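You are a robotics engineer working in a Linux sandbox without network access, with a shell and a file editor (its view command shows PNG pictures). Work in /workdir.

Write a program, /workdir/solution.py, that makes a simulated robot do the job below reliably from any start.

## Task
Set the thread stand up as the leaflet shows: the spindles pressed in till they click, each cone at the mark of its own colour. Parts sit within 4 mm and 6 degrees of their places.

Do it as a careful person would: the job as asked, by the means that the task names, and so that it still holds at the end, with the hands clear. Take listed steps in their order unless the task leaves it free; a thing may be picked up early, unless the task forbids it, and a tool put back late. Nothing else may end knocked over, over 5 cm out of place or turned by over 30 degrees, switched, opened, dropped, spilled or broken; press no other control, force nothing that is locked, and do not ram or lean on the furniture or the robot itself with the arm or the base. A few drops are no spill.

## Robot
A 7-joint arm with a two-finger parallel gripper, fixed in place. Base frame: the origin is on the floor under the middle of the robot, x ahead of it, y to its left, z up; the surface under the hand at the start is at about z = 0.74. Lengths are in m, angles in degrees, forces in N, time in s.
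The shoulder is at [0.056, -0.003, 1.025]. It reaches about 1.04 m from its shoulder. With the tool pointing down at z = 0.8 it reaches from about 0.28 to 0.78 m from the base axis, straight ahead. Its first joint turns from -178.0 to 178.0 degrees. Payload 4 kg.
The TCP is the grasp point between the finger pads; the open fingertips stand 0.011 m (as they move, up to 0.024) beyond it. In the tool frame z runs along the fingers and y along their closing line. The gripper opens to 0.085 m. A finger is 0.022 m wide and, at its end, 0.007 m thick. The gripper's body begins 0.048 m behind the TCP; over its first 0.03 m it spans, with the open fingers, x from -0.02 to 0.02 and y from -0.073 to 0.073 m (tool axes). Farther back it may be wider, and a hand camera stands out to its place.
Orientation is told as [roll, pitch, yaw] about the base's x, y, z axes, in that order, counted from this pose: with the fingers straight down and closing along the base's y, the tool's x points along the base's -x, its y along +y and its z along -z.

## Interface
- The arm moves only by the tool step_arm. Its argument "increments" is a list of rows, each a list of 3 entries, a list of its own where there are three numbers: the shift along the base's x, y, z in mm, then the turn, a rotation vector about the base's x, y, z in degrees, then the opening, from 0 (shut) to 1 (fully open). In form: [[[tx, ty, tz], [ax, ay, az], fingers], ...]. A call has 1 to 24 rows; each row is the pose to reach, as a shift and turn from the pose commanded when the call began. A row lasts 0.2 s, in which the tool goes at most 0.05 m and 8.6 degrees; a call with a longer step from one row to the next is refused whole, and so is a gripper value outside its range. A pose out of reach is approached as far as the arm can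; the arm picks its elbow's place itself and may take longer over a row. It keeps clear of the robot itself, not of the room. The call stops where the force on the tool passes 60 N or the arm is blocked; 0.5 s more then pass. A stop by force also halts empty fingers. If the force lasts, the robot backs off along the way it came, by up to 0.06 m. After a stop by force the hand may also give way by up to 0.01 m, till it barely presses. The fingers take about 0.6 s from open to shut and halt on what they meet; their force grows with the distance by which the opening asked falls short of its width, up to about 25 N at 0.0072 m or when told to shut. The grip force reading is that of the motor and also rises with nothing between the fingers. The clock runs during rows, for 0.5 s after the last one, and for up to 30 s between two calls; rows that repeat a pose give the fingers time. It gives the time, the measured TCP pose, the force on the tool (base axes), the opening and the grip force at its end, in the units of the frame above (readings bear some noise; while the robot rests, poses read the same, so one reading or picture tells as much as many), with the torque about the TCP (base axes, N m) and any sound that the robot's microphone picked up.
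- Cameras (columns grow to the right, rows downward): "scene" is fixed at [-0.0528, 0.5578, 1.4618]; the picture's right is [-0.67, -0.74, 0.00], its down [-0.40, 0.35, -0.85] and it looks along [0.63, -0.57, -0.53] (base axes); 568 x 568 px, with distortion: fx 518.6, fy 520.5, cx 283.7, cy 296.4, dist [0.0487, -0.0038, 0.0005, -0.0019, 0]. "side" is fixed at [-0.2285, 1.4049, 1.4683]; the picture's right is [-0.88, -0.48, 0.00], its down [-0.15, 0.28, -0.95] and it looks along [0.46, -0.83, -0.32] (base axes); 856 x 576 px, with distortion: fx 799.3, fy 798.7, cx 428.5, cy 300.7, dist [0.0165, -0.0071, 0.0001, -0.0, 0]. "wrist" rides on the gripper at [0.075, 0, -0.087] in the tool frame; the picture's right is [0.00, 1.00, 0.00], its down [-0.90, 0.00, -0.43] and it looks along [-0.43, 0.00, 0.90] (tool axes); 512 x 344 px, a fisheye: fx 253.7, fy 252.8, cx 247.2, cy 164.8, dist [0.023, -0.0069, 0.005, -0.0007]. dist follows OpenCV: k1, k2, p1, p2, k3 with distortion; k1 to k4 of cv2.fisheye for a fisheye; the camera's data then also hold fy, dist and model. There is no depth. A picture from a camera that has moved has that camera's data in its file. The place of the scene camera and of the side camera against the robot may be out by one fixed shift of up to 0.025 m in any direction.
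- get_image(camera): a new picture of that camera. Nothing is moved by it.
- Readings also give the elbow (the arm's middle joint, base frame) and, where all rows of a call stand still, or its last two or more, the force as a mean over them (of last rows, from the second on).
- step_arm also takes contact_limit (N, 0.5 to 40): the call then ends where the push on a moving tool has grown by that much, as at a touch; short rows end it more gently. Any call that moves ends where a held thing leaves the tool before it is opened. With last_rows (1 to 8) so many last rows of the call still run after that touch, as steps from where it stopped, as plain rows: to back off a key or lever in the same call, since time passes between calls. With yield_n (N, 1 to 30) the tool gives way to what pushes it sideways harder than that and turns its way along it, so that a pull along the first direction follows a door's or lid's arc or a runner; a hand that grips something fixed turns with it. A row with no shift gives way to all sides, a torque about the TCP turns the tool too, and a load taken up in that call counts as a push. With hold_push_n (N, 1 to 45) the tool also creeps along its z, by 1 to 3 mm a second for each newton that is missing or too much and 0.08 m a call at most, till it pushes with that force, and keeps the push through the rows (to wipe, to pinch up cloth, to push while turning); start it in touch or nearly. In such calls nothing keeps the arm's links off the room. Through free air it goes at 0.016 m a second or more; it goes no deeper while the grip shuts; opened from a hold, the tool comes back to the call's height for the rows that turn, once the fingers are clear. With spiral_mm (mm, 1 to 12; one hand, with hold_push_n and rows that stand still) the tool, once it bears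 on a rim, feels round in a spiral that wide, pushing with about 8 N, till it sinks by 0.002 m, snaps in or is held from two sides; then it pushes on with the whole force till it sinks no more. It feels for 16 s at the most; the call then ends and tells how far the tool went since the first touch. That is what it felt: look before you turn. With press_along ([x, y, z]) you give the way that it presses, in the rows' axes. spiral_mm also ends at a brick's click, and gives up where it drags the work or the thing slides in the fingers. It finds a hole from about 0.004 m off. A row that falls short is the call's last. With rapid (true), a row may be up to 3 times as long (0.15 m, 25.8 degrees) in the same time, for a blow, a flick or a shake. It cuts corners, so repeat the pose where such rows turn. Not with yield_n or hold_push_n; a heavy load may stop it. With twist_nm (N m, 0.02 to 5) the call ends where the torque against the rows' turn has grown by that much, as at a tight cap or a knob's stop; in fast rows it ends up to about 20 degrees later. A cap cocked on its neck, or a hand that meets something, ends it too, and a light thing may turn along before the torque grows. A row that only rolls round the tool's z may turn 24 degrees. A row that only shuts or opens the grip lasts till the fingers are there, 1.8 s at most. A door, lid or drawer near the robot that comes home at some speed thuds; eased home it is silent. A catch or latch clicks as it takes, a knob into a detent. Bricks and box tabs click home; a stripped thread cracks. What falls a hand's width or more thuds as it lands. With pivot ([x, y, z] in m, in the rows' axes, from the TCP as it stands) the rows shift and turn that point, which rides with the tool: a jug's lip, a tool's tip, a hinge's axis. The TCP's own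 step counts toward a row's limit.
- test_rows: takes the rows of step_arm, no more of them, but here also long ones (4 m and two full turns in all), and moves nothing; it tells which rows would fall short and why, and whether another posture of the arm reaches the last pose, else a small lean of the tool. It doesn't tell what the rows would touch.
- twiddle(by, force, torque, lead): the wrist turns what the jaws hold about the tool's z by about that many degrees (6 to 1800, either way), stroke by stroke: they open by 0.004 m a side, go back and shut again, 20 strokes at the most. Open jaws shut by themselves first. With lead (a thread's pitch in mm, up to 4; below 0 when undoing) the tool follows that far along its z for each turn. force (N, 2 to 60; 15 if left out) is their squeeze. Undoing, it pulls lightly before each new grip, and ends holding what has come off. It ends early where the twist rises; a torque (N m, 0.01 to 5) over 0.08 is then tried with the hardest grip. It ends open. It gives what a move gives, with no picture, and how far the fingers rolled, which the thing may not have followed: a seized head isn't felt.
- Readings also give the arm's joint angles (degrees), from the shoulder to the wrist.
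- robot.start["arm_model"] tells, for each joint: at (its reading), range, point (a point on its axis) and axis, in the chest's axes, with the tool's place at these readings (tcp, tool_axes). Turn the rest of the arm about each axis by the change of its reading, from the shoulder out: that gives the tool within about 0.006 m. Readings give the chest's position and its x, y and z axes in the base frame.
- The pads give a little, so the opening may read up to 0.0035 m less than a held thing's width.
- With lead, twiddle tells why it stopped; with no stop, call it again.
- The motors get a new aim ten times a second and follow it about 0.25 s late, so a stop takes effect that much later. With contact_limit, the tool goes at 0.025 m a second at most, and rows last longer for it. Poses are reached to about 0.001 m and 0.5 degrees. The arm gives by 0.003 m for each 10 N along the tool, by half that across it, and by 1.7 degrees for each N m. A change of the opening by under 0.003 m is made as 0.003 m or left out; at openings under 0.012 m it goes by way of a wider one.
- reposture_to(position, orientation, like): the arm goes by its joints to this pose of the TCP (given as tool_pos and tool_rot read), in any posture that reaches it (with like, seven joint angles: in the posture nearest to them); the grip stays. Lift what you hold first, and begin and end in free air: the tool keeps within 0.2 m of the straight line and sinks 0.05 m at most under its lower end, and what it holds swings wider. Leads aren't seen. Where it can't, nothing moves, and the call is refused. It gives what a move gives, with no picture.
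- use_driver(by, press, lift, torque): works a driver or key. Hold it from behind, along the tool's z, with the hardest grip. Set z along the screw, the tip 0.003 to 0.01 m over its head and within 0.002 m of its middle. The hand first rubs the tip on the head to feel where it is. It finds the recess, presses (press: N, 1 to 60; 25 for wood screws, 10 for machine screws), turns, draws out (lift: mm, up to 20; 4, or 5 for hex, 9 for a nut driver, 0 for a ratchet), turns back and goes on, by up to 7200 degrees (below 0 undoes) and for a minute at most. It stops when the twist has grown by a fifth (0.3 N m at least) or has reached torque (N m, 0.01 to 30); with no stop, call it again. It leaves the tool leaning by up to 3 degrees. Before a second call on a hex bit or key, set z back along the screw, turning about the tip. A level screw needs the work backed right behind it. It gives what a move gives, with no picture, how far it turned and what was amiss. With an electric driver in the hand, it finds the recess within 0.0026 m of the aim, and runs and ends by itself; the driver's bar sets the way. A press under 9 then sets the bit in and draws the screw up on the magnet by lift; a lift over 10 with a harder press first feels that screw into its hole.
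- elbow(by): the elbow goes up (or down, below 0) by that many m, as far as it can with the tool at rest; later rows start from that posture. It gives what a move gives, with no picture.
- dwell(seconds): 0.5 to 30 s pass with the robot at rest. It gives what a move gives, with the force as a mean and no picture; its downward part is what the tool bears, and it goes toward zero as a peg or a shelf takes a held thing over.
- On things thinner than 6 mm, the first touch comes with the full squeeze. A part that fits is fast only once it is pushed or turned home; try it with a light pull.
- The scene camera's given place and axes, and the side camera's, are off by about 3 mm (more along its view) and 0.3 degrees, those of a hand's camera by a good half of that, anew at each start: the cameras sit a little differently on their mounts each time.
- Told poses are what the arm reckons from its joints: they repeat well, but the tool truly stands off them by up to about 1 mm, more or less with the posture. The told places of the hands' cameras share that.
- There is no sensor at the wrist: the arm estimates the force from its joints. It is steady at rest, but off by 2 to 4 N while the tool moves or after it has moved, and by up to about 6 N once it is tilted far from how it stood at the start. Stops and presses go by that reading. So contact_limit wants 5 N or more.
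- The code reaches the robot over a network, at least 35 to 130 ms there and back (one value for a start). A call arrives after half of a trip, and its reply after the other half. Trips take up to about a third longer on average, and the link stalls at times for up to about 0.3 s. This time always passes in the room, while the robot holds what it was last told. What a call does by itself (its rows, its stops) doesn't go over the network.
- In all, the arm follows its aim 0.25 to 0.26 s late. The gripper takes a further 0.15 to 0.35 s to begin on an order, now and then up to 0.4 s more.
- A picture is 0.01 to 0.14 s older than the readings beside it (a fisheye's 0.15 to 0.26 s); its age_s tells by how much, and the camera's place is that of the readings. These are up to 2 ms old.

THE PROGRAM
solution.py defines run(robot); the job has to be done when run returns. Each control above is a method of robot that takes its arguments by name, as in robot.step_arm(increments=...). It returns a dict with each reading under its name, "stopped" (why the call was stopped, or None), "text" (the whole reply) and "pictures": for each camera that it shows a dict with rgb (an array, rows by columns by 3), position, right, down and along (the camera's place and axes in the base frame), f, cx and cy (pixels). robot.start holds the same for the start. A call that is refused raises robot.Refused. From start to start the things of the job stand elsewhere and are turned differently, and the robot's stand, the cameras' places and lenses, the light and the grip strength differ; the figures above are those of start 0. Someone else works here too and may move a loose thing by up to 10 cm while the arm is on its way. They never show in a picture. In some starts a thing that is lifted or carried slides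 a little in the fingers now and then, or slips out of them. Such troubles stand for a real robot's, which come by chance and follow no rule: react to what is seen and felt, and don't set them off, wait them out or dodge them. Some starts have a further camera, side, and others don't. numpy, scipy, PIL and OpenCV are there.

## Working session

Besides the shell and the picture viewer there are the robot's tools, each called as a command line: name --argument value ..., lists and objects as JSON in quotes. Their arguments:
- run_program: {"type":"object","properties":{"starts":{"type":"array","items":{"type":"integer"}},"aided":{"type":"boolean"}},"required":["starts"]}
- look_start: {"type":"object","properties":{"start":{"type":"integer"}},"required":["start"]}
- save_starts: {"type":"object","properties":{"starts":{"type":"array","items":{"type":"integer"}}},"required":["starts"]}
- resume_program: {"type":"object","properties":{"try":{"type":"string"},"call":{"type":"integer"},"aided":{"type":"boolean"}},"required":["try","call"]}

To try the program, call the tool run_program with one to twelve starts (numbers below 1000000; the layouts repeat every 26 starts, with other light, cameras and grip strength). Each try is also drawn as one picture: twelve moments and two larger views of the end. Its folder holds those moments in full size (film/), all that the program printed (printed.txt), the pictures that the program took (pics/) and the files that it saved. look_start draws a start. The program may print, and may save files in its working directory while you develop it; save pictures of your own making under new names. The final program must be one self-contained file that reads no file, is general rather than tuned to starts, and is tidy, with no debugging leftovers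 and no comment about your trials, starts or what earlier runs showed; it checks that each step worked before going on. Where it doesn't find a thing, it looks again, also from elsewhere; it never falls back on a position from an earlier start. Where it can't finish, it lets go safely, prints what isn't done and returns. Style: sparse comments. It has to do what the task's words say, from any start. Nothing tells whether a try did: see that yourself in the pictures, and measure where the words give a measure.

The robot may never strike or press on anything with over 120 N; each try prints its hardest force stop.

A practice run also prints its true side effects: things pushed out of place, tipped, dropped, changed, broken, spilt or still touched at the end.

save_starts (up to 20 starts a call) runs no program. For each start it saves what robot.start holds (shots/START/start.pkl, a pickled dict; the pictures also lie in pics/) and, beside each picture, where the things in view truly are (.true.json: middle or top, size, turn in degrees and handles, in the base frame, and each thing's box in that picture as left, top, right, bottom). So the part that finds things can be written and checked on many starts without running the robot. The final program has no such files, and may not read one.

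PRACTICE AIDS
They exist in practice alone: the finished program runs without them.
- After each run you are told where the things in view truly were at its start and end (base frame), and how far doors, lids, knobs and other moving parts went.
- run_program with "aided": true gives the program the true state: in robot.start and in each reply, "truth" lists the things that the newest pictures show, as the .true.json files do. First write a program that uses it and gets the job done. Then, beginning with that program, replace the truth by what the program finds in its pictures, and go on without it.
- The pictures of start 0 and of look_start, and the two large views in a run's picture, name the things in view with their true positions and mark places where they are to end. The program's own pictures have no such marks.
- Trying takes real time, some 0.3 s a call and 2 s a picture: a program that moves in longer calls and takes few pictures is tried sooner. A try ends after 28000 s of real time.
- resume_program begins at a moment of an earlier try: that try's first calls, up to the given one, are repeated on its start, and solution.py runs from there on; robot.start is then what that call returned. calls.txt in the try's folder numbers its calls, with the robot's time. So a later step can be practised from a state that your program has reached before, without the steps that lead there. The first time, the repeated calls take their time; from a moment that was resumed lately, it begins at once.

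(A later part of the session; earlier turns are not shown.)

```bash
cd /workdir && cat src/00*.py src/10*.py src/2*.py src/3*.py
```

```text
"""Sets up the thread stand: spindles, felt pads, cone holders, cones, mast and thread guide."""
import collections
import contextlib
import copy
import functools
import itertools

import cv2
import numpy as np
from scipy.spatial.transform import Rotation

TABLE = 0.74
EX, EY, UP = np.eye(3)
TOOL_DOWN = np.diag([-1.0, 1.0, -1.0])


def unit(v):
    v = np.asarray(v, float)
    return v / (np.linalg.norm(v, axis=-1, keepdims=True) + 1e-12)


def norm(v):
    return float(np.linalg.norm(v))


def turn(rotvec):
    return Rotation.from_rotvec(rotvec).as_matrix()


def rotvec(R):
    return Rotation.from_matrix(R).as_rotvec()


def rot_z(degrees):
    c, s = np.cos(np.radians(degrees)), np.sin(np.radians(degrees))
    return np.array([[c, -s, 0], [s, c, 0], [0, 0, 1]])


def rot_y(degrees):
    c, s = np.cos(np.radians(degrees)), np.sin(np.radians(degrees))
    return np.array([[c, 0, s], [0, 1, 0], [-s, 0, c]])


def heading(v):
    return float(np.degrees(np.arctan2(v[1], v[0])))


def angle(a, b):
    return float(np.degrees(np.arccos(np.clip(unit(a) @ unit(b), -1, 1))))


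def wrap(degrees, period=360):
    return (degrees + period / 2) % period - period / 2


def align(a, b):
    """The shortest rotation that takes direction a to direction b."""
    return turn(unit(np.cross(a, b)) * np.radians(angle(a, b)))


def tool_rotation(yaw, lean):
    """Fingers lean from straight down toward yaw; for lean > 0 the camera is below them."""
    return rot_z(yaw) @ rot_y(-lean) @ TOOL_DOWN


class Pose:
    def __init__(self, p, R=np.eye(3)):
        self.p, self.R = np.array(p, float), np.array(R, float)

    def __matmul__(self, other):
        if isinstance(other, Pose):
            return Pose(self.p + self.R @ other.p, self.R @ other.R)
        return np.asarray(other, float) @ self.R.T + self.p

    def inverse(self):
        return Pose(-self.R.T @ self.p, self.R.T)

    def shifted(self, by):
        return Pose(self.p + by, self.R)

    def at_height(self, z):
        return Pose([self.p[0], self.p[1], z], self.R)

    def levelled(self):
        return Pose(self.p, rot_z(self.yaw))

    @property
    def axis(self):
        return self.R[:, 2]

    @property
    def yaw(self):
        return heading(self.R[:, 0])

    @property
    def tilt(self):
        return angle(self.axis, UP)


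def aimed_at(point, yaw, lean, distance):
    R = tool_rotation(yaw, lean)
    return Pose(point - distance * R[:, 2], R)


def fingertip(gap):
    """How far the fingertips stand beyond the TCP at this opening."""
    return float(np.interp(gap, [0.02, 0.04, 0.06, 0.085], [0.024, 0.0222, 0.0187, 0.011]))


def finger_boxes(gap):
    """Convex pieces of both fingers as corner points in the tool frame."""
    y, z = gap / 2, fingertip(gap)
    pieces = [(0.011, [(y, z), (y + 0.007, z), (y + 0.008, z - 0.038), (y, z - 0.038)]),
              (0.008, [(y + 0.007, z - 0.017), (y + 0.014, z - 0.021), (y + 0.017, z - 0.04), (y + 0.007, z - 0.04)]),
              (0.0135, [(y + 0.002, z - 0.038), (y + 0.016, z - 0.038), (y + 0.033, z - 0.051), (y + 0.03, z - 0.061),
                        (y + 0.002, z - 0.05)]),
              (0.0195, [(y + 0.001, z - 0.042), (y + 0.013, z - 0.04), (0.021, -0.079), (0.006, -0.079)]),
              (0.0135, [(y + 0.021, z - 0.05), (y + 0.033, z - 0.052), (0.071, -0.085), (0.04, -0.09)])]
    return [np.array([(sx * x, side * a, b) for a, b in section for sx in (-1, 1)])
            for x, section in pieces for side in (-1, 1)]


def filled(corners):
    """Points along all lines between the corners."""
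    share = np.linspace(0, 1, 7)[:, None, None, None]
    return (share * corners[:, None] + (1 - share) * corners[None]).reshape(-1, 3)


def thinned(points, spacing):
    return points[np.unique(np.round(points / spacing), axis=0, return_index=True)[1]]


def ramp(x, low, high):
    return np.clip((x - low) / (high - low), 0, 1)


def sample(image, uv):
    uv = uv.astype(np.float32)
    return cv2.remap(image, uv[..., 0], uv[..., 1], cv2.INTER_LINEAR, borderMode=cv2.BORDER_CONSTANT)


class Lens:
    """What is learnt about the hand camera: its true seat on the hand and its colour cast."""

    def __init__(self):
        self.mount = np.zeros(6)
        self.balance = np.ones(3, np.float32)

    def whiten(self, views):
        """Takes the palest pixels, those of the base and the leaflet, to be white."""
        pixels = np.vstack([view.shot["rgb"].reshape(-1, 3) for view in views])
        pixels = pixels[pixels.max(1) < 250]
        white = pixels[pixels[:, 2] >= np.percentile(pixels[:, 2], 96)].mean(0)
        self.balance = (white.mean() / white).astype(np.float32)
        for view in views:
            view.refresh()


class View:
    """A picture of the hand camera with its geometry and its colour maps."""

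    def __init__(self, shot, lens, tool, gap):
        self.shot, self.lens, self.tool, self.gap = shot, lens, tool, gap
        u, _, vt = np.linalg.svd(np.array([shot["right"], shot["down"], shot["along"]], float).T)
        self.told = Pose(shot["position"], u @ vt)
        self.focal = np.array([shot["f"], shot.get("fy", shot["f"])])
        self.centre = np.array([shot["cx"], shot["cy"]])
        self.k = np.array(shot["dist"], float)
        self.refresh()

    def place(self):
        self.eye = self.told @ Pose(self.lens.mount[:3], turn(self.lens.mount[3:]))

    def refresh(self):
        self.place()
        self.rgb = cv2.GaussianBlur(self.shot["rgb"].astype(np.float32) * self.lens.balance / 255, (0, 0), 0.6)
        self.free = self.unmasked()
        self.level = float(np.percentile(self.rgb.max(2)[self.free > 0], 60))
        self.hsv = cv2.cvtColor(self.rgb, cv2.COLOR_RGB2HSV)
        self.maps = {}

    def stretch(self, t):
        k, t2 = self.k, t * t
        return 1 + t2 * (k[0] + t2 * (k[1] + t2 * (k[2] + t2 * k[3])))

    def project(self, points):
        q = (points - self.eye.p) @ self.eye.R
        r = np.hypot(q[..., 0], q[..., 1]) + 1e-12
        t = np.minimum(np.arctan2(r, q[..., 2]), 1.5)
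        return q[..., :2] * (t * self.stretch(t) / r)[..., None] * self.focal + self.centre

    def ray(self, uv):
        m = (np.asarray(uv, float) - self.centre) / self.focal
        t = d = np.linalg.norm(m, axis=-1) + 1e-12
        for _ in range(6):
            t = d / self.stretch(t)
        return np.concatenate([m * (np.sin(t) / d)[..., None], np.cos(t)[..., None]], -1) @ self.eye.R.T

    def hit(self, uv, z):
        ray = self.ray(uv)
        return self.eye.p + ray * ((z - self.eye.p[2]) / np.minimum(ray[..., 2], -1e-3))[..., None]

    def pixel_size(self, point):
        return norm(point - self.eye.p) / self.focal[0]

    def sees(self, points):
        return sample(self.free, self.project(np.atleast_2d(points))[None])[0] > 0.99

    def unmasked(self):
        """1 where the picture shows the room rather than the hand or the lens's rim."""
        h, w = self.shot["rgb"].shape[:2]
        mask = np.zeros((h, w), np.uint8)
        cv2.circle(mask, tuple(int(c) for c in self.centre), int(1.08 * self.focal[0]), 1, -1)
        palm = np.array(list(itertools.product((-0.02, 0.02), (-0.045, 0.045), (-0.064, -0.075))))
        return self.blanked(mask, [self.tool @ filled(corners) for corners in finger_boxes(self.gap) + [palm]], 3)

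    def blanked(self, mask, bodies, rim):
        for points in bodies:
            cv2.fillConvexPoly(mask, cv2.convexHull(np.round(self.project(points)).astype(np.int32)), 0)
        return cv2.erode(mask, np.ones((rim, rim), np.uint8)).astype(np.float32)

    def beside(self, things):
        """A copy of this view that shows nothing where these things are."""
        bodies = [points[self.sees(points)] for points in (pose @ shape.skin for shape, pose in things)]
        view = copy.copy(self)
        view.free, view.maps = self.free * self.blanked(np.ones(self.free.shape, np.uint8), filter(len, bodies), 9), {}
        return view

    def paint(self, name):
        """How surely each pixel has this colour, from 0 to 1."""
        if name not in self.maps:
            hue, sat, val = self.hsv[..., 0], self.hsv[..., 1], self.hsv[..., 2] / self.level
            if name == "black":
                sure = ramp(val, 0.55, 0.38) * ramp(sat * val, 0.17, 0.12)
            elif name == "vivid":
                sure = ramp(sat, 0.25, 0.4)
            elif name in ("metal", "bright"):
                sure = ramp(sat * val, 0.31, 0.22) * ramp(val, 0.25, 0.4)
            elif name == "white":
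                sure = ramp(val, 0.55, 0.7) * ramp(sat, 0.28, 0.18)
            else:
                middle, spread, pale = HUES[name]
                sure = ramp(np.abs(wrap(hue - middle)), spread + 2.5, spread - 2.5) * ramp(sat, pale - 0.08, pale + 0.08)
                sure *= ramp(val, 0.1, 0.16)
            self.maps[name] = (sure * self.free).astype(np.float32)
        return self.maps[name]

    def grain(self):
        """Strength and direction of the picture's edges, as the two parts of the doubled angle."""
        if "grain" not in self.maps:
            gx, gy = (cv2.Sobel(self.rgb, -1, *d) / 4 for d in ((1, 0), (0, 1)))
            terms = [cv2.GaussianBlur(t.sum(2), (0, 0), 0.8) for t in (gx * gx - gy * gy, 2 * gx * gy, gx * gx + gy * gy)]
            faint = 0.08 * (self.rgb.mean(2) + 0.2 * self.level)
            self.maps["grain"] = np.dstack(terms[:2]) * (self.free / (terms[2] + faint ** 2))[..., None]
        return self.maps["grain"]

    def blobs(self, name, z, least, most):
        """Places at height z of the patches of one colour whose area lies between least and most."""
        mask = cv2.morphologyEx((self.paint(name) > 0.5).astype(np.uint8), cv2.MORPH_OPEN, np.ones((2, 2), np.uint8))
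        _, _, stats, middles = cv2.connectedComponentsWithStats(mask)
        places = self.hit(middles[1:] - 0.5, z)
        areas = stats[1:, cv2.CC_STAT_AREA] * (np.linalg.norm(places - self.eye.p, axis=1) / self.focal[0]) ** 2
        return [p for p, a in zip(places, areas) if least < a < most and on_table(p)]


HUES = {"teal": (185, 25, 0.25), "pink": (332, 17, 0.27), "red": (359, 13, 0.25), "yellow": (52, 13.5, 0.45),
        "brass": (45, 11, 0.55)}


def on_table(p):
    return (0.18 < p[..., 0]) & (np.hypot(p[..., 0], p[..., 1]) < 1.0)


class Solid:
    """A box with rounded corners, a cylinder or a frustum that stands along z."""

    def __init__(self, paint, z, radius=0.0, half=(0.0, 0.0), at=(0.0, 0.0), hollow=False, rims=(True, True)):
        self.paint, self.z, self.hollow, self.rims = paint, z, hollow, rims
        self.radius = np.broadcast_to(radius, 2).astype(float)
        self.half, self.at = np.array(half, float), np.array(at, float)

    def distance(self, points):
        low, high = self.z
        z = points[..., 2]
        q = np.abs(points[..., :2] - self.at) - self.half
        side = np.linalg.norm(np.maximum(q, 0), axis=-1) + np.minimum(q.max(-1), 0) - np.interp(z, self.z, self.radius)
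        end = np.maximum(low - z, z - high) - (0.001 if self.hollow else 0)
        return np.hypot(np.maximum(side, 0), np.maximum(end, 0)) + np.minimum(np.maximum(side, end), 0)

    def ring(self, end):
        r = self.radius[end]
        arc = np.linspace(0, 90, 1 if r == 0 else 7) if self.half.any() else np.arange(0, 90, 7.5)
        corners = [self.half * sign + r * rot_z(90 * k + a)[:2, 0]
                   for k, sign in enumerate(((1, 1), (-1, 1), (-1, -1), (1, -1))) for a in arc]
        return np.column_stack([corners + self.at, np.full(len(corners), self.z[end])])

    def edges(self):
        """Rows of point, stretch of edge, the normals of the two faces that meet there, and whether it is sharp."""
        rings = self.ring(0), self.ring(1)
        walls = unit(np.cross(np.roll(rings[0], -1, 0) - rings[0], rings[1] - rings[0])) * (-1 if self.hollow else 1)
        lines = [(a, b, wall, cap, True) for ring, cap, shown in zip(rings, (-UP, UP), self.rims) if shown
                 for a, b, wall in zip(ring, np.roll(ring, -1, 0), walls)]
        if self.z[1] - self.z[0] > 0.004 and not self.hollow:
            lines += [(a, b, one, other, one @ other < 0.5) for a, b, one, other in zip(*rings, walls, np.roll(walls, 1, 0))]
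        rows = []
        for a, b, one, other, sharp in lines:
            n = int(np.clip(norm(b - a) / 0.003 + 0.37, 1, 40))
            rows += [np.r_[a + (b - a) * (i + 0.5) / n, (b - a) / n, one, other, sharp] for i in range(n)]
        return np.array(rows)


def patch(paint, z, radius=0.0, half=(0.0, 0.0), at=(0.0, 0.0)):
    """A mark or a blind hole on an upper face."""
    return Solid(paint, (z - 1e-4, z), radius, half, at, rims=(False, True))


class Shape:
    def __init__(self, *solids, squash=1.0):
        self.scale = np.array([1, squash, 1])
        self.solids = [solid for solid in solids if solid.z[1] - solid.z[0] > 0.001]
        edges = [solid.edges() for solid in solids]
        self.paints = np.repeat([solid.paint for solid in solids], [len(e) for e in edges])
        self.edges = np.vstack(edges)
        self.edges[:, :6] *= np.tile(self.scale, 2)
        self.height = max(solid.z[1] for solid in solids)
        self.middle = np.array([0, 0, self.height / 2])
        self.size = np.linalg.norm(self.edges[:, :3] - self.middle, axis=1).max()
        self.skin = thinned(self.edges[:, :3], 0.008)

    def distance(self, points):
        points = points / self.scale
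        d = np.min([s.distance(points) for s in self.solids if not s.hollow], axis=0)
        return np.max([d] + [-s.distance(points) for s in self.solids if s.hollow], axis=0)

    def hides(self, points, eye):
        """Whether this shape stands between the points and the eye, all in its own frame."""
        ways = unit(eye - points)
        nearest = ((self.middle - points) * ways).sum(1)
        near = np.linalg.norm(points + ways * nearest[:, None] - self.middle, axis=1) < self.size
        steps = np.maximum(nearest[near] - self.size, 0)[:, None] + np.geomspace(0.001, min(2 * self.size, 0.2), 24)
        near[near] = (self.distance(points[near, None] + ways[near, None] * steps[..., None]) < -0.0003).any(1)
        return near


COLOURS = ("yellow", "pink", "teal")
SLOTS = (-0.1, 0.0, 0.1)
PLATE, MARK_X, SOCKET_X, SOCKET_TOP, EYE_X = 0.02, -0.039, 0.06, 0.047, -0.058
UPPER, LOWER = dict(rims=(False, True)), dict(rims=(True, False))

BASE = Shape(Solid("white", (0, PLATE), 0.02, (0.0449, 0.1298), (0.014, 0), **UPPER),
             Solid("any", (PLATE, SOCKET_TOP), half=(0.0137, 0.0137), at=(SOCKET_X, 0), **UPPER),
             patch("dark", SOCKET_TOP, half=(0.0064, 0.0064), at=(SOCKET_X, 0)),
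             *[patch("dark", PLATE, 0.00455, at=(0, y)) for y in SLOTS],
             *[patch("vivid", PLATE, half=(0.008, 0.022), at=(MARK_X, y)) for y in SLOTS])
SPINDLE = Shape(Solid("brass", (0, 0.004), (0.003, 0.0044), **LOWER), Solid("brass", (0.004, 0.014), 0.0044, **UPPER),
                Solid("metal", (0.014, 0.0926), 0.0044, **UPPER), Solid("any", (0.0926, 0.094), (0.0044, 0.0033), **UPPER))
PAD, PINCHED_PAD = (Shape(Solid("red", (0, 0.006), 0.025), Solid("red", (0, 0.006), 0.0052, hollow=True), squash=squash)
                    for squash in (1.0, 0.95))
HOLDER = Shape(Solid("black", (0, 0.045), (0.0157, 0.0119)), patch("dark", 0.045, 0.0049))
MAST = Shape(Solid("metal", (0, 0.25), half=(0.00585, 0.00585)))
# the sides of a lying rod mirror the table, so only its upper face or the glint along it shows well
LYING = {"mast": [Shape(Solid("metal", (0, 0.25), half=(0.0002, 0.00585), at=(-0.0056, 0)))],
         "spindle": [SPINDLE, Shape(Solid("brass", (0, 0.004), (0.003, 0.004), **LOWER), Solid("brass", (0.004, 0.014), 0.004, **UPPER),
                                    Solid("bright", (0.014, 0.094), 0.0017, at=(-0.0015, 0), **UPPER))]}
# seen from the fingers, the mast's foot is lighter than the hole under it and its top end darker than what lies beyond
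HELD_MAST = Shape(Solid("bright", (0, 0.002), half=(0.00585, 0.00585), **LOWER),
                  Solid("metal", (0.002, 0.248), half=(0.00585, 0.00585), rims=(False, False)),
                  Solid("dark", (0.248, 0.25), half=(0.00585, 0.00585), **UPPER))
LEAFLET = Shape(Solid("white", (0, 0.305), half=(0.001, 0.21)))
RACKS = {"spindle": Shape(Solid("any", (0, 0.02), half=(0.017, 0.03))), "mast": Shape(Solid("any", (0, 0.035), half=(0.018, 0.018)))}


def cone_shape(colour):
    return Shape(Solid("any", (0, 0.009), 0.0205, **LOWER), Solid(colour, (0.009, 0.0142), (0.021, 0.0271), **LOWER),
                 Solid(colour, (0.0142, 0.0942), (0.0271, 0.0185)), Solid(colour, (0.0942, 0.096), (0.0185, 0.013), **UPPER),
                 Solid("any", (0.096, 0.108), (0.013, 0.0119), **UPPER), patch("dark", 0.108, 0.0088))


def guide_shape(colours):
    return Shape(Solid("black", (0, 0.0235), half=(0.0117, 0.0117)),
                 Solid("black", (0, 0.0072), half=(0.014, 0.005), at=(-0.0255, 0)),
                 Solid("black", (0, 0.0072), half=(0.0044, 0.105), at=(-0.0437, 0)),
                 *[Solid(colour, (0, 0.0062), radius, at=(EYE_X, y), hollow=hollow)
                   for colour, y in zip(colours, SLOTS) for radius, hollow in ((0.0108, False), (0.0048, True))])cat: 'src/00*.py': No such file or directory
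```

```bash
cd /workdir && cat src/40*.py src/50*.py
```

```text
def outline(shape, pose, view, screens=()):
    """Visible edge points of a shape: places, pixels, outward picture normals, lengths in pixels and paints."""
    eye = pose.inverse() @ view.eye.p
    points, run, one, other, sharp = np.split(shape.edges, [3, 6, 9, 12], axis=1)
    facing = ((eye - points) * one).sum(1) > 0, ((eye - points) * other).sum(1) > 0
    rim = facing[0] != facing[1]
    i = np.flatnonzero(rim | (facing[0] & (sharp[:, 0] > 0)))
    i = i[view.sees(pose @ points[i])] if len(i) else i
    i = i[~shape.hides(points[i], eye)]
    for screen, place in screens:
        i = i[~screen.hides((place.inverse() @ pose) @ points[i], place.inverse() @ view.eye.p)]
    places = pose @ points[i]
    uv = view.project(places)
    along = view.project(pose @ (points[i] + run[i] / 10)) - uv
    across = unit(along)[:, ::-1] * (1, -1)
    outward = view.project(pose @ (points[i] + 1e-4 * (one[i] + other[i]))) - uv
    across *= np.where((across * outward).sum(1) < 0, -1, 1)[:, None]
    flat = np.isin(shape.paints[i], ("dark", "vivid"))
    return places, uv, across, 10 * np.linalg.norm(along, axis=1), np.where(rim[i] | flat, shape.paints[i], "crease")


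def find_edges(view, uv, across, paints, reach, keep=4):
    """The strongest colour steps along each normal that suit the paint: offsets in pixels and strengths."""
    steps = np.arange(-reach - 3, reach + 3.1, 0.5)
    lines = uv[:, None] + steps[:, None] * across[:, None]
    along = across[:, None, ::-1] * (1, -1)
    before, middle, after = (sample(view.rgb, lines + a * along) for a in (-1.2, 0, 1.2))
    colour = (before + middle + after) / 3
    grey = colour.mean(-1) + 0.2 * view.level
    for paint in set(paints) & set(COLOURS):
        i = paints == paint
        own = unit(np.tensordot(sample(view.paint(paint), lines[i]), colour[i], 2))
        colour[i] = 1.5 * colour[i] - 1.1 * (colour[i] @ own)[..., None] * own
    step = np.linalg.norm(colour[:, 7:-3] - colour[:, 3:-7], axis=-1)
    peak = (step[:, 1:-1] >= step[:, :-2]) & (step[:, 1:-1] > step[:, 2:])
    at = steps[6:-6] + 0.25 * (step[:, 2:] - step[:, :-2]) / np.maximum(2 * step[:, 1:-1] - step[:, 2:] - step[:, :-2], 1e-6)
    contrast = (step[:, 1:-1] / grey[:, 6:-6]) ** 2
    skew = (np.linalg.norm(after - before, axis=-1)[:, 6:-6] / grey[:, 6:-6]) ** 2
    strength = peak * contrast / (contrast + 3 * skew + 0.08 ** 2) * (sample(view.free, lines)[:, 6:-6] > 0.99)
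    deep, inner, outer = np.s_[:, :-12], np.s_[:, 2:-10], np.s_[:, 10:-2]
    for paint in set(paints) - {"any", "crease"}:
        i = paints == paint
        if paint in ("dark", "black"):
            strength[i] *= ramp(grey[i][outer] / grey[i][inner], 1.0, 1.15)
        if paint == "bright":
            strength[i] *= ramp(grey[i][inner] / grey[i][outer], 1.0, 1.15)
        if paint != "dark":
            sure = sample(view.paint(paint), lines[i])
            lead = np.maximum(sure[deep], sure[inner]) - {"black": 0.3, "metal": 0, "bright": 0}.get(paint, 0.9) * sure[outer]
            strength[i] *= 0.05 + 0.95 * np.clip(1.5 * lead, 0, 1)
    order = np.argsort(-strength * np.exp(-0.5 * (steps[6:-6] / reach) ** 2), axis=1)[:, :keep]
    return np.take_along_axis(at, order, 1), np.take_along_axis(strength, order, 1)


def best_shift(slope, at, strength, weight, prior, blur):
    """The change of the unknowns, in standard deviations, that lays most of the outline on edges."""
    def match(u, width):
        miss = at - (u @ slope.T)[..., None]
        return miss, strength * np.exp(-0.5 * (miss / width) ** 2)

    def merit(u, width):
        return np.log1p(match(u, width)[1].max(-1) / 0.1) @ weight - 0.5 * ((u + prior) ** 2).sum(1)

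    u = np.zeros((1, len(prior)))
    if blur > 2:
        tries = np.vstack([u, np.random.default_rng(0).normal(size=(300, len(prior)))])
        u = np.vstack([u, tries[np.argsort(-merit(tries, blur))[:12]]])
    for width in np.geomspace(blur, 1, 9):
        miss, like = match(u, width)
        share = like / (like.sum(-1, keepdims=True) + 0.1) * weight[:, None] / width ** 2
        stiffness = (share.sum(-1)[:, None] * slope.T) @ slope + np.eye(len(prior))
        u = u + np.linalg.solve(stiffness, ((share * miss).sum(-1) @ slope - u - prior)[..., None])[..., 0]
    u = u[np.argmax(merit(u, 1))]
    return u, match(u, 1.3)[1].max(-1)


class Fit:
    """The pose of a shape that best suits the edges in some views, and the share of its outline that they bear out."""

    def __init__(self, shape, guess, views, shift, tilt, axes=np.eye(3), pivot=None, screens=(), lens=None, rounds=3):
        self.pose, self.support, self.lengths, self.by_view = guess, 0.0, np.zeros(len(views)), np.zeros(len(views))
        pivot = guess @ shape.middle if pivot is None else pivot
        spread = np.r_[np.broadcast_to(shift, 3), np.radians(np.broadcast_to(tilt, 3))]
        if lens:
            spread, mount = np.r_[spread, [0.003] * 3, [0.005] * 3], lens.mount.copy()
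        u = np.zeros(len(spread))
        for number in range(rounds):
            rows = [self.measure(shape, view, screens, spread, axes, pivot + axes @ (u * spread)[:3], number) for view in views]
            if not any(rows):
                return
            slope, at, strength, length, across = (np.concatenate(column) for column in zip(*filter(None, rows)))
            blur = np.clip(np.median(np.linalg.norm(slope, axis=1)) / 3, 2.01, 5) if number == 0 else 2
            change, agree = best_shift(slope, at, strength, length / 10, u, blur)
            u += change
            R = turn(axes @ (u * spread)[3:6])
            self.pose = Pose(pivot + axes @ (u * spread)[:3] + R @ (guess.p - pivot), R @ guess.R)
            if lens:
                lens.mount = mount + (u * spread)[6:]
                for view in views:
                    view.place()
        owner = np.repeat(range(len(views)), [len(row[0]) if row else 0 for row in rows])
        self.lengths = np.bincount(owner, length, len(views))
        for i, total in enumerate(self.lengths + 10):
            mine = length * (owner == i)
            share = agree @ mine / total
            self.by_view[i] = max(0, share - norm((agree - share) * mine @ across) / total)
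        self.support = float(self.by_view @ self.lengths / self.lengths.sum())

    @property
    def proof(self):
        """Support that a single picture cannot give by chance."""
        return (self.support + sorted([0, 0, *self.by_view])[-2]) / 2

    def measure(self, shape, view, screens, spread, axes, pivot, number):
        places, uv, across, length, paints = outline(shape, self.pose, view, screens)
        if len(places) < 3:
            return None
        pull = np.stack([((view.project(places + 1e-4 * e) - uv) * across).sum(1) for e in np.eye(3)], 1) / 1e-4
        slope = np.hstack([pull @ axes, np.cross(places - pivot, pull) @ axes,
                           -pull @ view.eye.R, -np.cross(places - view.eye.p, pull) @ view.eye.R])[:, :len(spread)] * spread
        reach = np.clip(2.5 * np.linalg.norm(slope, axis=1).max(), 4, 40 if number == 0 else 8 if number == 1 else 4)
        at, strength = find_edges(view, uv, across, paints, round(reach))
        noise = np.hypot(0.5, 0.00025 * np.linalg.norm(pull, axis=1))[:, None]
        return slope / noise, at / noise, strength, np.minimum(length, 8) * np.where(paints == "crease", 0.3, 1), across


class Part:
    """A part of the kit, with its pose where that is known and the place where it was last."""

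    def __init__(self, kind, shape, colour=None):
        self.kind, self.shape, self.colour = kind, shape, colour
        self.pose = self.hint = None
        self.tries, self.cramped, self.shunned = 0, 0, []

    @property
    def name(self):
        return f"{self.colour} {self.kind}" if self.colour else self.kind

    @property
    def middle(self):
        return self.pose @ self.shape.middle

    @property
    def round(self):
        return self.kind not in ("mast", "guide")

    @property
    def rod(self):
        return self.kind in LYING


def resting(shape, middle, tilt, toward, level=TABLE + 0.003):
    """A shape with its top tipped toward a heading, lying on the level under the given place."""
    R = rot_z(toward) @ rot_y(tilt)
    p = middle - R @ shape.middle
    return Pose([p[0], p[1], level - (shape.skin @ R.T)[:, 2].min()], R)


def refit(part, guess, views, shift, tilt, screens=()):
    """Fits a part near a guess; what is nearly upright is taken to stand, and a fallen mast to lie on a face."""
    own = 0.01 if part.round else 4
    if part.rod and guess.tilt > 45:
        guess = Pose(guess.p, rot_z(heading(guess.axis)) @ rot_y(guess.tilt))
        fits = [Fit(shape, guess, views, shift, (tilt, tilt, own / 8), guess.R, screens=screens, rounds=4) for shape in LYING[part.kind]]
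        return max(fits, key=lambda fit: fit.proof)
    fit = Fit(part.shape, guess, views, shift, (tilt, tilt, own), guess.R, screens=screens)
    if fit.support and fit.pose.tilt < 4 and part.kind != "pad":
        R = align(fit.pose.axis, UP) @ fit.pose.R
        upright = Pose(fit.pose @ part.shape.middle - R @ part.shape.middle, R)
        again = Fit(part.shape, upright, views, 0.0015, (0.5, 0.5, own), upright.R, screens=screens, rounds=2)
        return again if again.support > fit.support - 0.03 else fit
    return fit


def distinct(places, apart):
    kept = []
    for p in places:
        if all(norm((p - q)[:2]) > apart for q in kept):
            kept.append(p)
    return kept


def rows_of_three(views, z, least, most):
    """Guesses at a thing with three coloured spots in a row: the middle spot's place and the row's heading."""
    guesses = []
    for view in views:
        spots = [(colour, p) for colour in COLOURS for p in view.blobs(colour, z, least, most)]
        for (one, a), (other, b) in itertools.permutations(spots, 2):
            if one != other and abs(norm(a - b) - 0.1) < 0.012:
                third = any(norm(2 * b - a - p) < 0.02 for _, p in spots)
                guesses.append((not third, Pose(b, rot_z(heading(b - a) - 90))))
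                guesses.append((True, Pose(a, rot_z(heading(b - a) - 90))))
    kept = []
    for _, pose in sorted(guesses, key=lambda guess: guess[0]):
        if all(norm(pose.p - other.p) > 0.015 or abs(wrap(pose.yaw - other.yaw)) > 15 for other in kept):
            kept.append(pose)
    return kept[:16]


def find_base(views, screens=()):
    best = None
    for row in rows_of_three(views, TABLE + PLATE, 2.5e-4, 1.2e-3):
        guess = Pose(row @ [-MARK_X, 0, -PLATE], row.R)
        fit = Fit(BASE, guess, views, (0.005, 0.005, 0.002), (0.2, 0.2, 2), screens=screens)
        if fit.support > 0.3 and (best is None or fit.support > best.support):
            best = fit
    return best and best.pose.levelled().at_height(TABLE)


def find_leaflet(base, views):
    """The leaflet leans behind the stand; the hand has to keep clear of it."""
    fits = [Fit(LEAFLET, base @ Pose([x, y, 0.005], rot_y(30)), views, (0.015, 0.015, 0.002), (0.3, 2, 3))
            for x in (0.15, 0.18) for y in np.linspace(-0.08, 0.08, 5)]
    return max(fits, key=lambda fit: fit.support).pose


def mark_colours(base, views):
    spots = [base @ [[MARK_X, y + step, PLATE] for step in (-0.012, 0, 0.012)] for y in SLOTS]
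    seen = [{colour: sum(sample(v.paint(colour), v.project(points)[None]).sum() for v in views) for colour in COLOURS}
            for points in spots]
    return max(itertools.permutations(COLOURS), key=lambda order: sum(s[c] for s, c in zip(seen, order)))


def ridges(views, points, axis, radius):
    """How much it looks as if a metal rod ran through each point along the axis."""
    total = seen = 0
    for view in views:
        side = radius * unit(np.cross(axis, points - view.eye.p))
        left, right = view.project(points - side), view.project(points + side)
        x, y = np.moveaxis(unit(right - left), -1, 0)
        edge = np.minimum(*[(sample(view.grain(), uv) * np.dstack([x * x - y * y, 2 * x * y])).sum(-1) for uv in (left, right)])
        metal = sample(view.paint("metal"), (left + right) / 2)
        total, seen = total + metal * np.maximum(edge, -0.1), seen + sample(view.free, left) * sample(view.free, right)
    return (total / (seen + 1)).astype(np.float32)


def peaks(score, count):
    top = np.argwhere((score == cv2.dilate(score, np.ones((9, 9), np.uint8))) & (score > 0.03))
    return [tuple(i) for i in top[np.argsort(-score[tuple(top.T)])[:count]]]


GRID = 0.0025


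def table_grid(z):
    x, y = np.meshgrid(np.arange(0.3, 0.86, GRID), np.arange(-0.72, 0.56, GRID), indexing="ij")
    return np.dstack([x, y, np.full(x.shape, z)])


def standing_rods(shape, radius, views, count):
    heights = np.linspace(TABLE + 0.045, TABLE + shape.height - 0.005, 7)
    score = np.mean([ridges(views, table_grid(z), UP, radius) for z in heights], axis=0)
    grid = table_grid(TABLE + 0.006)
    return [Pose(grid[i]) for i in peaks(score, count)]


def lying_rods(shape, radius, views, count):
    grid, scores = table_grid(TABLE + 0.008), []
    reach = int(0.45 * shape.height / GRID)
    headings = np.arange(0, 180, 3)
    for toward in headings:
        way = rot_z(toward) @ EX
        if toward % 15 == 0:
            ridge = ridges(views, grid, rot_z(toward + 6) @ EX, radius)
        line = np.zeros((2 * reach + 1,) * 2, np.float32)
        cv2.line(line, *[tuple(int(round(reach * (1 + k * c))) for c in way[1::-1]) for k in (-1, 1)], 1)
        scores.append(cv2.filter2D(ridge, -1, line / line.sum()))
    best = np.argmax(scores, axis=0)
    return [(grid[i], headings[best[i]]) for i in peaks(np.max(scores, axis=0), count)]


def guesses(part, views, thorough):
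    """Poses worth trying for a part, with the doubt in their place and tilt: first as it usually stands, then fallen."""
    shape = part.shape

    def spots(paint, z, least, most, apart):
        return distinct([p for view in views for p in view.blobs(paint, z, least, most)], apart)

    def tipped(tilts, step, doubt):
        return [(tilt, toward, doubt) for tilt in tilts for toward in range(0, 360, step)]

    if part.kind == "guide":
        heights, tilts, doubt = ((0.03, 0.065, 0.13), (0, 60, 120, 180), 12) if thorough else ((0.01,), (0, -171), 3)
        return [(row @ Pose([0, 0, 0], rot_y(tilt)) @ Pose([-EYE_X, 0, -0.005]), 0.008, doubt)
                for z in heights for row in rows_of_three(views, TABLE + z, 8e-5, 7e-4) for tilt in tilts]
    if part.kind == "mast" and not thorough:
        return [(pose @ Pose([0, 0, 0], rot_z(yaw)), 0.003, 1) for pose in standing_rods(shape, 0.0065, views, 12) for yaw in (-30, 0, 30)]
    if part.kind == "mast":
        return [(resting(shape, middle, tilt, toward), (0.006, 0.004, 0.02), 4)
                for middle, toward in lying_rods(shape, 0.0065, views, 10) for tilt in (90, 82, 98)]
    if part.kind == "spindle" and not thorough:
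        return [(pose, 0.003, 1) for pose in standing_rods(shape, 0.0044, views, 70)]
    if part.kind == "spindle":
        return [(resting(shape, tip + rot_z(a) @ [0.04, 0, 0], tilt, a), 0.005, doubt)
                for tip in spots("brass", TABLE + 0.008, 3e-5, 2.5e-4, 0.012) for tilt, a, doubt in tipped((90, 70, 110), 20, 6)]
    if part.kind == "pad":
        seeds = spots("red", TABLE + 0.015, 3e-4, 4e-3, 0.015)
        if not thorough:
            return [(Pose(p), 0.006, 4) for p in seeds]
        return [(resting(shape, p, tilt, a), 0.008, doubt) for p in seeds for tilt, a, doubt in tipped((25, 60), 60, 15)]
    if part.kind == "holder":
        seeds = spots("black", TABLE + 0.022, 3e-4, 3e-3, 0.015)
        stances = tipped((95,), 30, 10) + tipped((30, 62, 130), 45, 14) if thorough else [(0, 0, 8), (180, 0, 8)]
        return [(resting(shape, p, tilt, a), 0.006, doubt) for p in seeds for tilt, a, doubt in stances]
    seeds = spots(part.colour, TABLE + (0.035 if thorough else 0.06), 9e-4, 9e-3, 0.025)
    stances = tipped((96,), 30, 10) + tipped((40, 70, 120), 45, 14) if thorough else [(0, 0, 4)]
    return [(resting(shape, p, tilt, a), 0.011, doubt) for p in seeds for tilt, a, doubt in stances]
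```

```bash
cd /workdir && cat src/60*.py src/70*.py src/75*.py
```

```text
SHOULDER = np.array([0.06, 0.0, 1.025])
UPPER_ARM, FOREARM, WRIST = 0.4208, 0.3143, 0.3095
JOINT_LIMITS = np.array([170, 120, 165, 138, 160, 110, 166])
FULL_GAP = 0.085


class Setback(Exception):
    """A step did not work out, but may be tried again."""


class Missing(Setback):
    """A search of the whole table was in vain."""


def azimuth(p):
    return heading(p - SHOULDER)


def forearm_at(joints):
    upper = rot_z(joints[0]) @ rot_y(joints[1])
    return Pose(SHOULDER + UPPER_ARM * upper[:, 2], upper @ rot_z(-joints[2]) @ rot_y(joints[3]))


def tool_at(joints):
    hand = rot_z(-joints[4]) @ rot_y(joints[5]) @ rot_z(180 - joints[6])
    return forearm_at(joints) @ Pose(FOREARM * UP + WRIST * hand[:, 2], hand)


def joints_for(tool, swivel, flip):
    """Joint angles for a tool pose with the elbow swung aside by swivel degrees, or None."""
    wrist = tool.p - WRIST * tool.axis - SHOULDER
    span = norm(wrist)
    if not 0.26 < span < UPPER_ARM + FOREARM - 0.016:
        return None
    ahead = wrist / span
    aside = rot_z(heading(ahead)) @ EY
    out = np.cos(np.radians(swivel)) * np.cross(ahead, aside) + np.sin(np.radians(swivel)) * aside
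    cosine = (UPPER_ARM ** 2 + span ** 2 - FOREARM ** 2) / (2 * UPPER_ARM * span)
    upper = cosine * ahead + np.sqrt(1 - cosine ** 2) * out
    joints, frame = [], np.eye(3)
    for link, way, sign in ((upper, 1, 1), (wrist - UPPER_ARM * upper, -1, 1), (tool.axis, -1, flip)):
        local = frame.T @ link
        around, bend = heading(sign * local), sign * angle(local, UP)
        joints += [way * around, bend]
        frame = frame @ rot_z(around) @ rot_y(bend)
    joints = np.array(joints + [-heading(frame.T @ -tool.R[:, 0])])
    return joints if (np.abs(joints) < JOINT_LIMITS).all() else None


def posture(tools, near=None):
    """The easiest posture for the first pose from which the others can be reached in a line: its strain and joints."""
    best = (np.inf, None)
    for flip, swivel in itertools.product((1, -1), (0, -15, 15, -30, 30, -50, 50)):
        strain = abs(swivel) / 30 + (flip < 0) / 2
        if strain > best[0]:
            continue
        chain = [joints_for(tool, swivel, flip) for tool in tools]
        if any(joints is None or np.abs(joints - chain[0]).max() > 70 for joints in chain[:1] + chain):
            continue
        strain += sum(max(0, 20 - abs(joints[5])) / 10 for joints in chain)
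        if near is not None:
            strain += np.abs(chain[0] - near).max() / 100
        best = min(best, (strain, chain[0]), key=lambda option: option[0])
    return best


class Arm:
    """The robot's controls, in terms of tool poses."""

    def __init__(self, robot):
        self.robot, self.lens, self.clicked = robot, Lens(), False
        self.note(robot.start)
        self.aim, self.opening = self.tool, self.gap

    def note(self, reply, goal=None):
        R = Rotation.from_euler("xyz", reply["tool_rot"], degrees=True).as_matrix()
        self.tool = Pose(reply["tool_pos"], R @ TOOL_DOWN)
        self.gap, self.joints = reply["finger_gap"], np.array(reply["joint angles"])
        self.stopped = reply.get("stopped") or ""
        self.clicked |= any(word in str(reply.get("heard")) for word in ("snap", "click"))
        miss = np.inf if goal is None or self.stopped else norm(goal.p - self.tool.p) + 0.1 * norm(rotvec(goal.R @ self.tool.R.T))
        self.aim = goal if miss < 0.0018 else self.tool
        return miss < 0.006

    def move(self, goal, opening=None, step=0.04, rest=1, **options):
        """Goes in a straight line; tells whether the tool got there."""
        self.opening = self.opening if opening is None else opening
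        shift, spin = 1000 * (goal.p - self.aim.p), np.degrees(rotvec(goal.R @ self.aim.R.T))
        count = int(np.clip(np.ceil(max(norm(shift) / 1000 / step, norm(spin) / 8)), 1, 24 - rest))
        shares = [min(1, (i + 1) / count) for i in range(count + rest)]
        rows = [[(s * shift).tolist(), (s * spin).tolist(), float(min(1, self.opening / FULL_GAP))] for s in shares]
        return self.note(self.robot.step_arm(increments=rows, **options), goal)

    def fingers(self, opening):
        self.move(self.aim, opening)

    def feel_down(self, force, radius):
        """Presses down and searches in a spiral for a way in."""
        self.move(self.aim, rest=2, hold_push_n=force, spiral_mm=radius, press_along=[0, 0, -1])
        self.aim = self.tool

    def swing(self, goal, joints):
        """Goes by the joints; tells whether the tool got there."""
        angles = Rotation.from_matrix(goal.R @ TOOL_DOWN).as_euler("xyz", degrees=True)
        try:
            reply = self.robot.reposture_to(position=goal.p.tolist(), orientation=angles.tolist(), like=joints.tolist())
        except self.robot.Refused:
            self.stopped = ""
            return False
        return self.note(reply, goal)

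    def look(self):
        return View(self.robot.get_image(camera="wrist")["pictures"]["wrist"], self.lens, self.tool, self.gap)


@functools.lru_cache
def hand_balls(gap):
    """Balls that cover the hand, as rows of centre and radius in the tool frame."""
    pieces = finger_boxes(gap)
    tips, links = (np.vstack([filled(corners) for corners in some]) for some in (pieces[:2], pieces[2:]))
    balls = [(*p, 0) for p in np.vstack(pieces[:2] + [thinned(tips, 0.009)])]
    balls += [(*p, 0.005 * ramp(fingertip(gap) - p[2], 0.02, 0.05)) for p in thinned(links, 0.012)]
    balls += [(0, y, -0.07, 0.023) for y in (-0.03, 0, 0.03)]
    balls += [(0, 0, z, 0.05) for z in np.arange(-0.105, -0.34, -0.03)]
    balls += [(0.08, 0, -0.1, 0.03), (0.05, 0, -0.12, 0.02), (-0.05, 0, -0.11, 0.03)]
    return np.array(balls + [(0.058, y, -0.165, 0.028) for y in (-0.03, 0, 0.03)])


def skin_balls(shape, pose=Pose([0, 0, 0]), radius=0.0):
    return np.column_stack([pose @ shape.skin, np.full(len(shape.skin), radius)])


FOREARM_BALLS = np.array([(0, 0, z, 0.05) for z in np.linspace(0.1, FOREARM, 6)])


def clearance(balls, tools, things, margins=0.0):
    """The least room between the things and the balls, carried through these tool poses, beyond the margin for each."""
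    points = np.vstack([tool @ balls[:, :3] for tool in tools])
    radii = np.add.outer(np.broadcast_to(margins, len(tools)), balls[:, 3]).ravel()
    room = 0.05
    for shape, pose in things:
        near = np.linalg.norm(points - pose @ shape.middle, axis=1) - radii < shape.size + room
        if near.any():
            room = min(room, (shape.distance(pose.inverse() @ points[near]) - radii[near]).min())
    return room


def lowest(balls, tools):
    return min(((tool @ balls[:, :3])[:, 2] - balls[:, 3]).min() for tool in tools)


def farthest(balls, tools):
    return max((np.linalg.norm((tool @ balls[:, :3])[:, :2], axis=1) + balls[:, 3]).max() for tool in tools)


def stance_cost(tool, lift, gap, things):
    """How awkward it is for the hand to come straight down to this pose; infinite where it cannot."""
    strain, joints = posture([tool, tool.shifted(lift * UP)])
    balls = hand_balls(gap)
    if strain == np.inf or lowest(balls[balls[:, 2] < -0.03], [tool]) < TABLE + 0.02:
        return np.inf
    room = min(clearance(balls, [tool.shifted(z * UP) for z in np.linspace(0, lift, 5)], things),
               clearance(FOREARM_BALLS, [forearm_at(joints)], things) - 0.015)
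    return np.inf if room < 0.003 else strain + 300 * max(0, 0.018 - room)


def bearing_cost(tool):
    """The hand works best with its camera on the robot's side."""
    return abs(wrap(heading(tool.R @ EY) - 90 - azimuth(tool.p) - 25)) / 60


def cheapest(options, extra):
    """Of (cost, option) pairs, the one whose cost with extra(option) is least, as such a pair."""
    best = (np.inf, None)
    for cost, option in sorted(options, key=lambda pair: pair[0]):
        if cost >= best[0]:
            break
        best = min(best, (cost + extra(option), option), key=lambda pair: pair[0])
    return best


# heights: where on its axis a part is gripped; bite: how far the fingertips pass that point; lean: of the hand to that axis
Grip = collections.namedtuple("Grip", "heights bite width opening lean")
GRIPS = {"spindle": Grip((0.08, 0.068, 0.052, 0.036), 0.022, 0.009, 0.03, 15),
         "pad": Grip((0.003,), 0.007, 0.0465, 0.066, 20),
         "holder": Grip((0.028,), 0.012, 0.028, 0.048, 15),
         "cone": Grip((0.07, 0.082), 0.014, 0.045, 0.066, 15),
         "mast": Grip((0.23, 0.165), 0.022, 0.012, 0.036, 20),
         "guide": Grip((0.015,), 0.008, 0.024, 0.044, 15)}
Grasp = collections.namedtuple("Grasp", "pose held height lean")


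def grasps(part):
    """The ways to take a part between the fingers, each with its cost."""
    grip, shape = GRIPS[part.kind], part.shape
    poses = [part.pose]
    if part.kind in ("mast", "pad"):
        poses.append(part.pose @ Pose([0, 0, shape.height], rot_y(180)))
    rolls = {"guide": (0,), "mast": (0, 90, 180, 270)}.get(part.kind, range(0, 360, 10))
    foot = (part.pose @ shape.skin)[:, 2].min()
    floors = [foot + 0.001]
    if part.kind == "pad":
        # the fingertips have to go right down beside a pad; on a peg it has room for them below it
        perched = foot > TABLE + 0.0105 and not -0.0025 < foot - TABLE - PLATE < 0.01
        floors = [foot] + [foot - 0.008] * int(perched)
    for pose, roll, floor in itertools.product(poses, rolls, floors):
        if part.round and pose.tilt > 20:
            pose = Pose(pose.p, rot_z(heading(pose.axis)) @ rot_y(pose.tilt))
        pose = pose @ Pose([0, 0, 0], rot_z(roll))
        for (rank, height), lean in itertools.product(enumerate(grip.heights), range(-175, 180, 5)):
            R = pose.R @ tool_rotation(0, lean)
            if -R[2, 2] < 0.6 or (part.kind == "guide" and pose.tilt < 45 and not 0 <= lean <= 45):
                continue
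            point = pose @ [0, 0, height]
            dip = 0.011 * abs(R[2, 0]) + (grip.width / 2 + 0.007) * abs(R[2, 1])
            bite = min(grip.bite, (point[2] - floor - dip) / -R[2, 2])
            if bite + 0.011 * abs(R[2, 0]) < 0.0015 or (part.kind == "pad" and bite < 0.002):
                continue
            tool = Pose(point - (fingertip(grip.width) - bite) * R[:, 2], R)
            cost = abs(abs(lean) - grip.lean) / 15 + 2 * (lean < 0) + 3 * abs(R[2, 1]) + 150 * (grip.bite - bite)
            sideways = pose.tilt > 45
            cost += abs(rank - (sideways and part.kind != "cone")) + bearing_cost(tool) * (0.3 if sideways else 1)
            cost += 20 * max(0, 0.8 + R[2, 2]) * sideways
            yield cost, Grasp(pose, tool.inverse() @ pose, height, lean)


def route(start, joints, goal, goal_joints, balls, things):
    """Poses with their joints by which the arm can swing to the goal, clear of all things, over the table and fairly low."""
    ends = [(end.p, clearance(balls, [end], things) - 0.002) for end in (start, goal)]
    floor = min(TABLE + 0.05, lowest(balls, [start, goal]) - 0.003)
    bound = max(0.92, farthest(balls, [start, goal]) + 0.01)

    def aside(tool, height, radius):
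        out = (tool.p - SHOULDER) * (1, 1, 0)
        return tool.at_height(max(tool.p[2], height)).shifted(-unit(out) * max(0, norm(out) - radius))

    def clear(a, qa, b, qb):
        errors = a.p - tool_at(qa).p, b.p - tool_at(qb).p
        shares = np.linspace(0, 1, int(max(norm(b.p - a.p) / 0.012, np.abs(qb - qa).max() / 4)) + 3)
        tools = [tool_at(qa + s * (qb - qa)).shifted((1 - s) * errors[0] + s * errors[1]) for s in shares]
        # only straight over the ends may the hand be as near to things as it is there
        margins = [min(0.02, *[room + 0.4 * norm((tool.p - p)[:2]) for p, room in ends]) for tool in tools]
        return (lowest(balls, tools) > floor and farthest(balls, tools) < bound and clearance(balls, tools, things, margins) > 0
                and clearance(FOREARM_BALLS, [forearm_at(qa + s * (qb - qa)) for s in shares], things) > 0.015)

    low = min(start.p[2], goal.p[2])
    for rise, radius in sorted(itertools.product((0, 0.04, 0.08, 0.13, 0.19, 0.26, 0.34), (1, 0.52, 0.42)),
                               key=lambda way: way[0] + (0.06 if way[1] < 1 else 0) + (0.03 if way[1] < 0.5 else 0)):
        path = [(start, joints)]
        for end, inward in ((start, 1), (start, radius), (goal, radius), (goal, 1)):
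            stop = aside(end, low + rise, inward)
            if min(norm(stop.p - path[-1][0].p), norm(stop.p - goal.p)) > 0.01:
                _, q = posture([stop], joints if end is start else goal_joints)
                path += [(stop, q)] if q is not None else []
        path.append((goal, goal_joints))
        if all(clear(*a, *b) for a, b in zip(path, path[1:])):
            return path[1:]
    return None


def headroom(shape, pose, tool, least=0.0):
    """How far the hand has to rise for its fingertips to be above a part."""
    return max(0.05, least, (pose @ shape.skin)[:, 2].max() - (tool @ [0, 0, fingertip(0)])[2] + 0.018)


def tool_for(held, pose, spin):
    return pose @ Pose([0, 0, 0], rot_z(spin)) @ held.inverse()


def placement(part, held, pose, rise, things):
    """The easiest way to bring a held part down to a pose: its cost, the turn about the part's axis and the drop left."""
    spins = {"guide": (0,), "mast": (0, 90, 180, 270)}.get(part.kind, range(0, 360, 10))
    drops = (0.002, 0.005, 0.008, 0.012, 0.018, 0.026) if part.kind == "pad" else (0,)
    # the camera must not see a pad edge-on
    most_lean = {"pad": 42, "guide": 82}.get(part.kind, 66)
    gap, options = GRIPS[part.kind].opening, []
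    for spin, drop in itertools.product(spins, drops):
        tool = tool_for(held, pose.shifted(drop * UP), spin)
        lean = angle(tool.axis, -UP)
        if lean < most_lean and lowest(hand_balls(gap), [tool]) > TABLE:
            options.append((bearing_cost(tool) + max(0, lean - 35) / 15 + 300 * drop + 3 * abs(tool.R[2, 1]), (spin, drop)))

    def extra(option):
        tool = tool_for(held, pose.shifted(option[1] * UP), option[0])
        return stance_cost(tool, headroom(part.shape, pose, tool, rise), gap, things)

    return cheapest(options, extra)


def parking(part, held, base, things):
    """The best way to set a part down on the bare table for a new grip: its cost and the tool's pose."""
    stances = [(0, 0, 0)] if part.kind in ("pad", "holder", "cone", "guide") else []
    if part.kind == "guide":
        # let go while it stands aslant on its eyes, an overturned guide drops right way up
        stances += [(2 + slant / 20, -slant, toward) for slant in (45, 60, 72) for toward in range(0, 360, 45)]
    elif part.kind != "pad":
        tilt = 96 if part.kind in ("holder", "cone") else 90
        stances += [(cost, tilt, way * toward) for cost, toward in ((2, 90), (3, 120), (3, 60)) for way in (1, -1)]
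    spots, options = [base @ [x, y, 0] for x in (-0.14, -0.21) for y in (0, -0.07, 0.07)], []
    for (cost, tilt, toward), spot in itertools.product(stances, spots):
        pose = resting(part.shape, spot, tilt, azimuth(spot) + toward, TABLE)
        if clearance(skin_balls(part.shape), [pose], things) > 0.03:
            options.append((cost + 4 * norm(spot - spots[0]), pose))
    cost, pose = cheapest(options, lambda pose: placement(part, held, pose, 0, things)[0])
    if pose:
        spin, drop = placement(part, held, pose, 0, things)[1]
        return cost, tool_for(held, pose.shifted(drop * UP), spin)
    balls = np.vstack([hand_balls(GRIPS[part.kind].opening), skin_balls(part.shape, held)])
    tools = [Pose(spot, tool_rotation(azimuth(spot) + 20, 10)) for spot in spots]
    tools = [tool.shifted((TABLE - lowest(balls, [tool])) * UP) for tool in tools]
    return 20, max(tools, key=lambda tool: clearance(balls, [tool], things))


def choose_grasp(part, rise, things, onward):
    """The best grasp, given what the rest will cost with the part held so; None if there is none."""
    gap, known = GRIPS[part.kind].opening, {}

    def extra(grasp):
        tool = grasp.pose @ grasp.held.inverse()
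        key = grasp.height, grasp.lean, round(grasp.held.p[2] / 0.003)
        if known.get(key) == np.inf:
            return np.inf
        lift = headroom(part.shape, grasp.pose, tool, rise)
        cost = stance_cost(tool, lift, gap, things)
        way_down = [tool.shifted(z * UP) for z in np.linspace(0, lift, 5)]
        if cost == np.inf or clearance(hand_balls(gap), way_down, [(part.shape, grasp.pose)]) < 0.003:
            return np.inf
        if key not in known:
            known[key] = onward(grasp.held)
        return cost + known[key] + 2 * sum(norm(rotvec(tool.R @ other.R.T)) < 0.3 for other in part.shunned)

    return cheapest(grasps(part), extra)[1]


def way_out(part, things):
    """How to drag a part from a tight spot to one where it can be gripped: the tool's pose on it and the shift, or None."""
    points, balls, shares = part.pose @ part.shape.skin, skin_balls(part.shape), np.linspace(0, 1, 9)
    top = np.r_[part.middle[:2], points[np.linalg.norm((points - part.middle)[:, :2], axis=1) < 0.02, 2].max()]
    tools = [aimed_at(top, azimuth(top) + turned, lean, fingertip(0)) for turned in range(-40, 180, 30) for lean in (0, 15, -15)]
    tools = [(stance_cost(tool, 0.04, 0, things), tool) for tool in tools]
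    options = []
    for toward, length in itertools.product(range(0, 360, 15), (0.045, 0.075)):
        shift = rot_z(toward) @ [length, 0, 0]
        rooms = np.array([clearance(balls, [part.pose.shifted(share * shift)], things) for share in shares])
        if rooms.min() > min(0, rooms[0]) - 0.004:
            options.append((10 * length - 500 * np.minimum(rooms, 0.002).mean(), shift))
    for _, shift in sorted(options, key=lambda option: option[0])[:24]:
        moved = copy.copy(part)
        moved.pose = part.pose.shifted(shift)
        _, tool = cheapest(tools, lambda tool: max(stance_cost(tool.shifted(share * shift), 0.04, 0, things) for share in shares[2::2]))
        if tool and choose_grasp(moved, 0, things, lambda held: 0):
            return tool, shift
    return None
```

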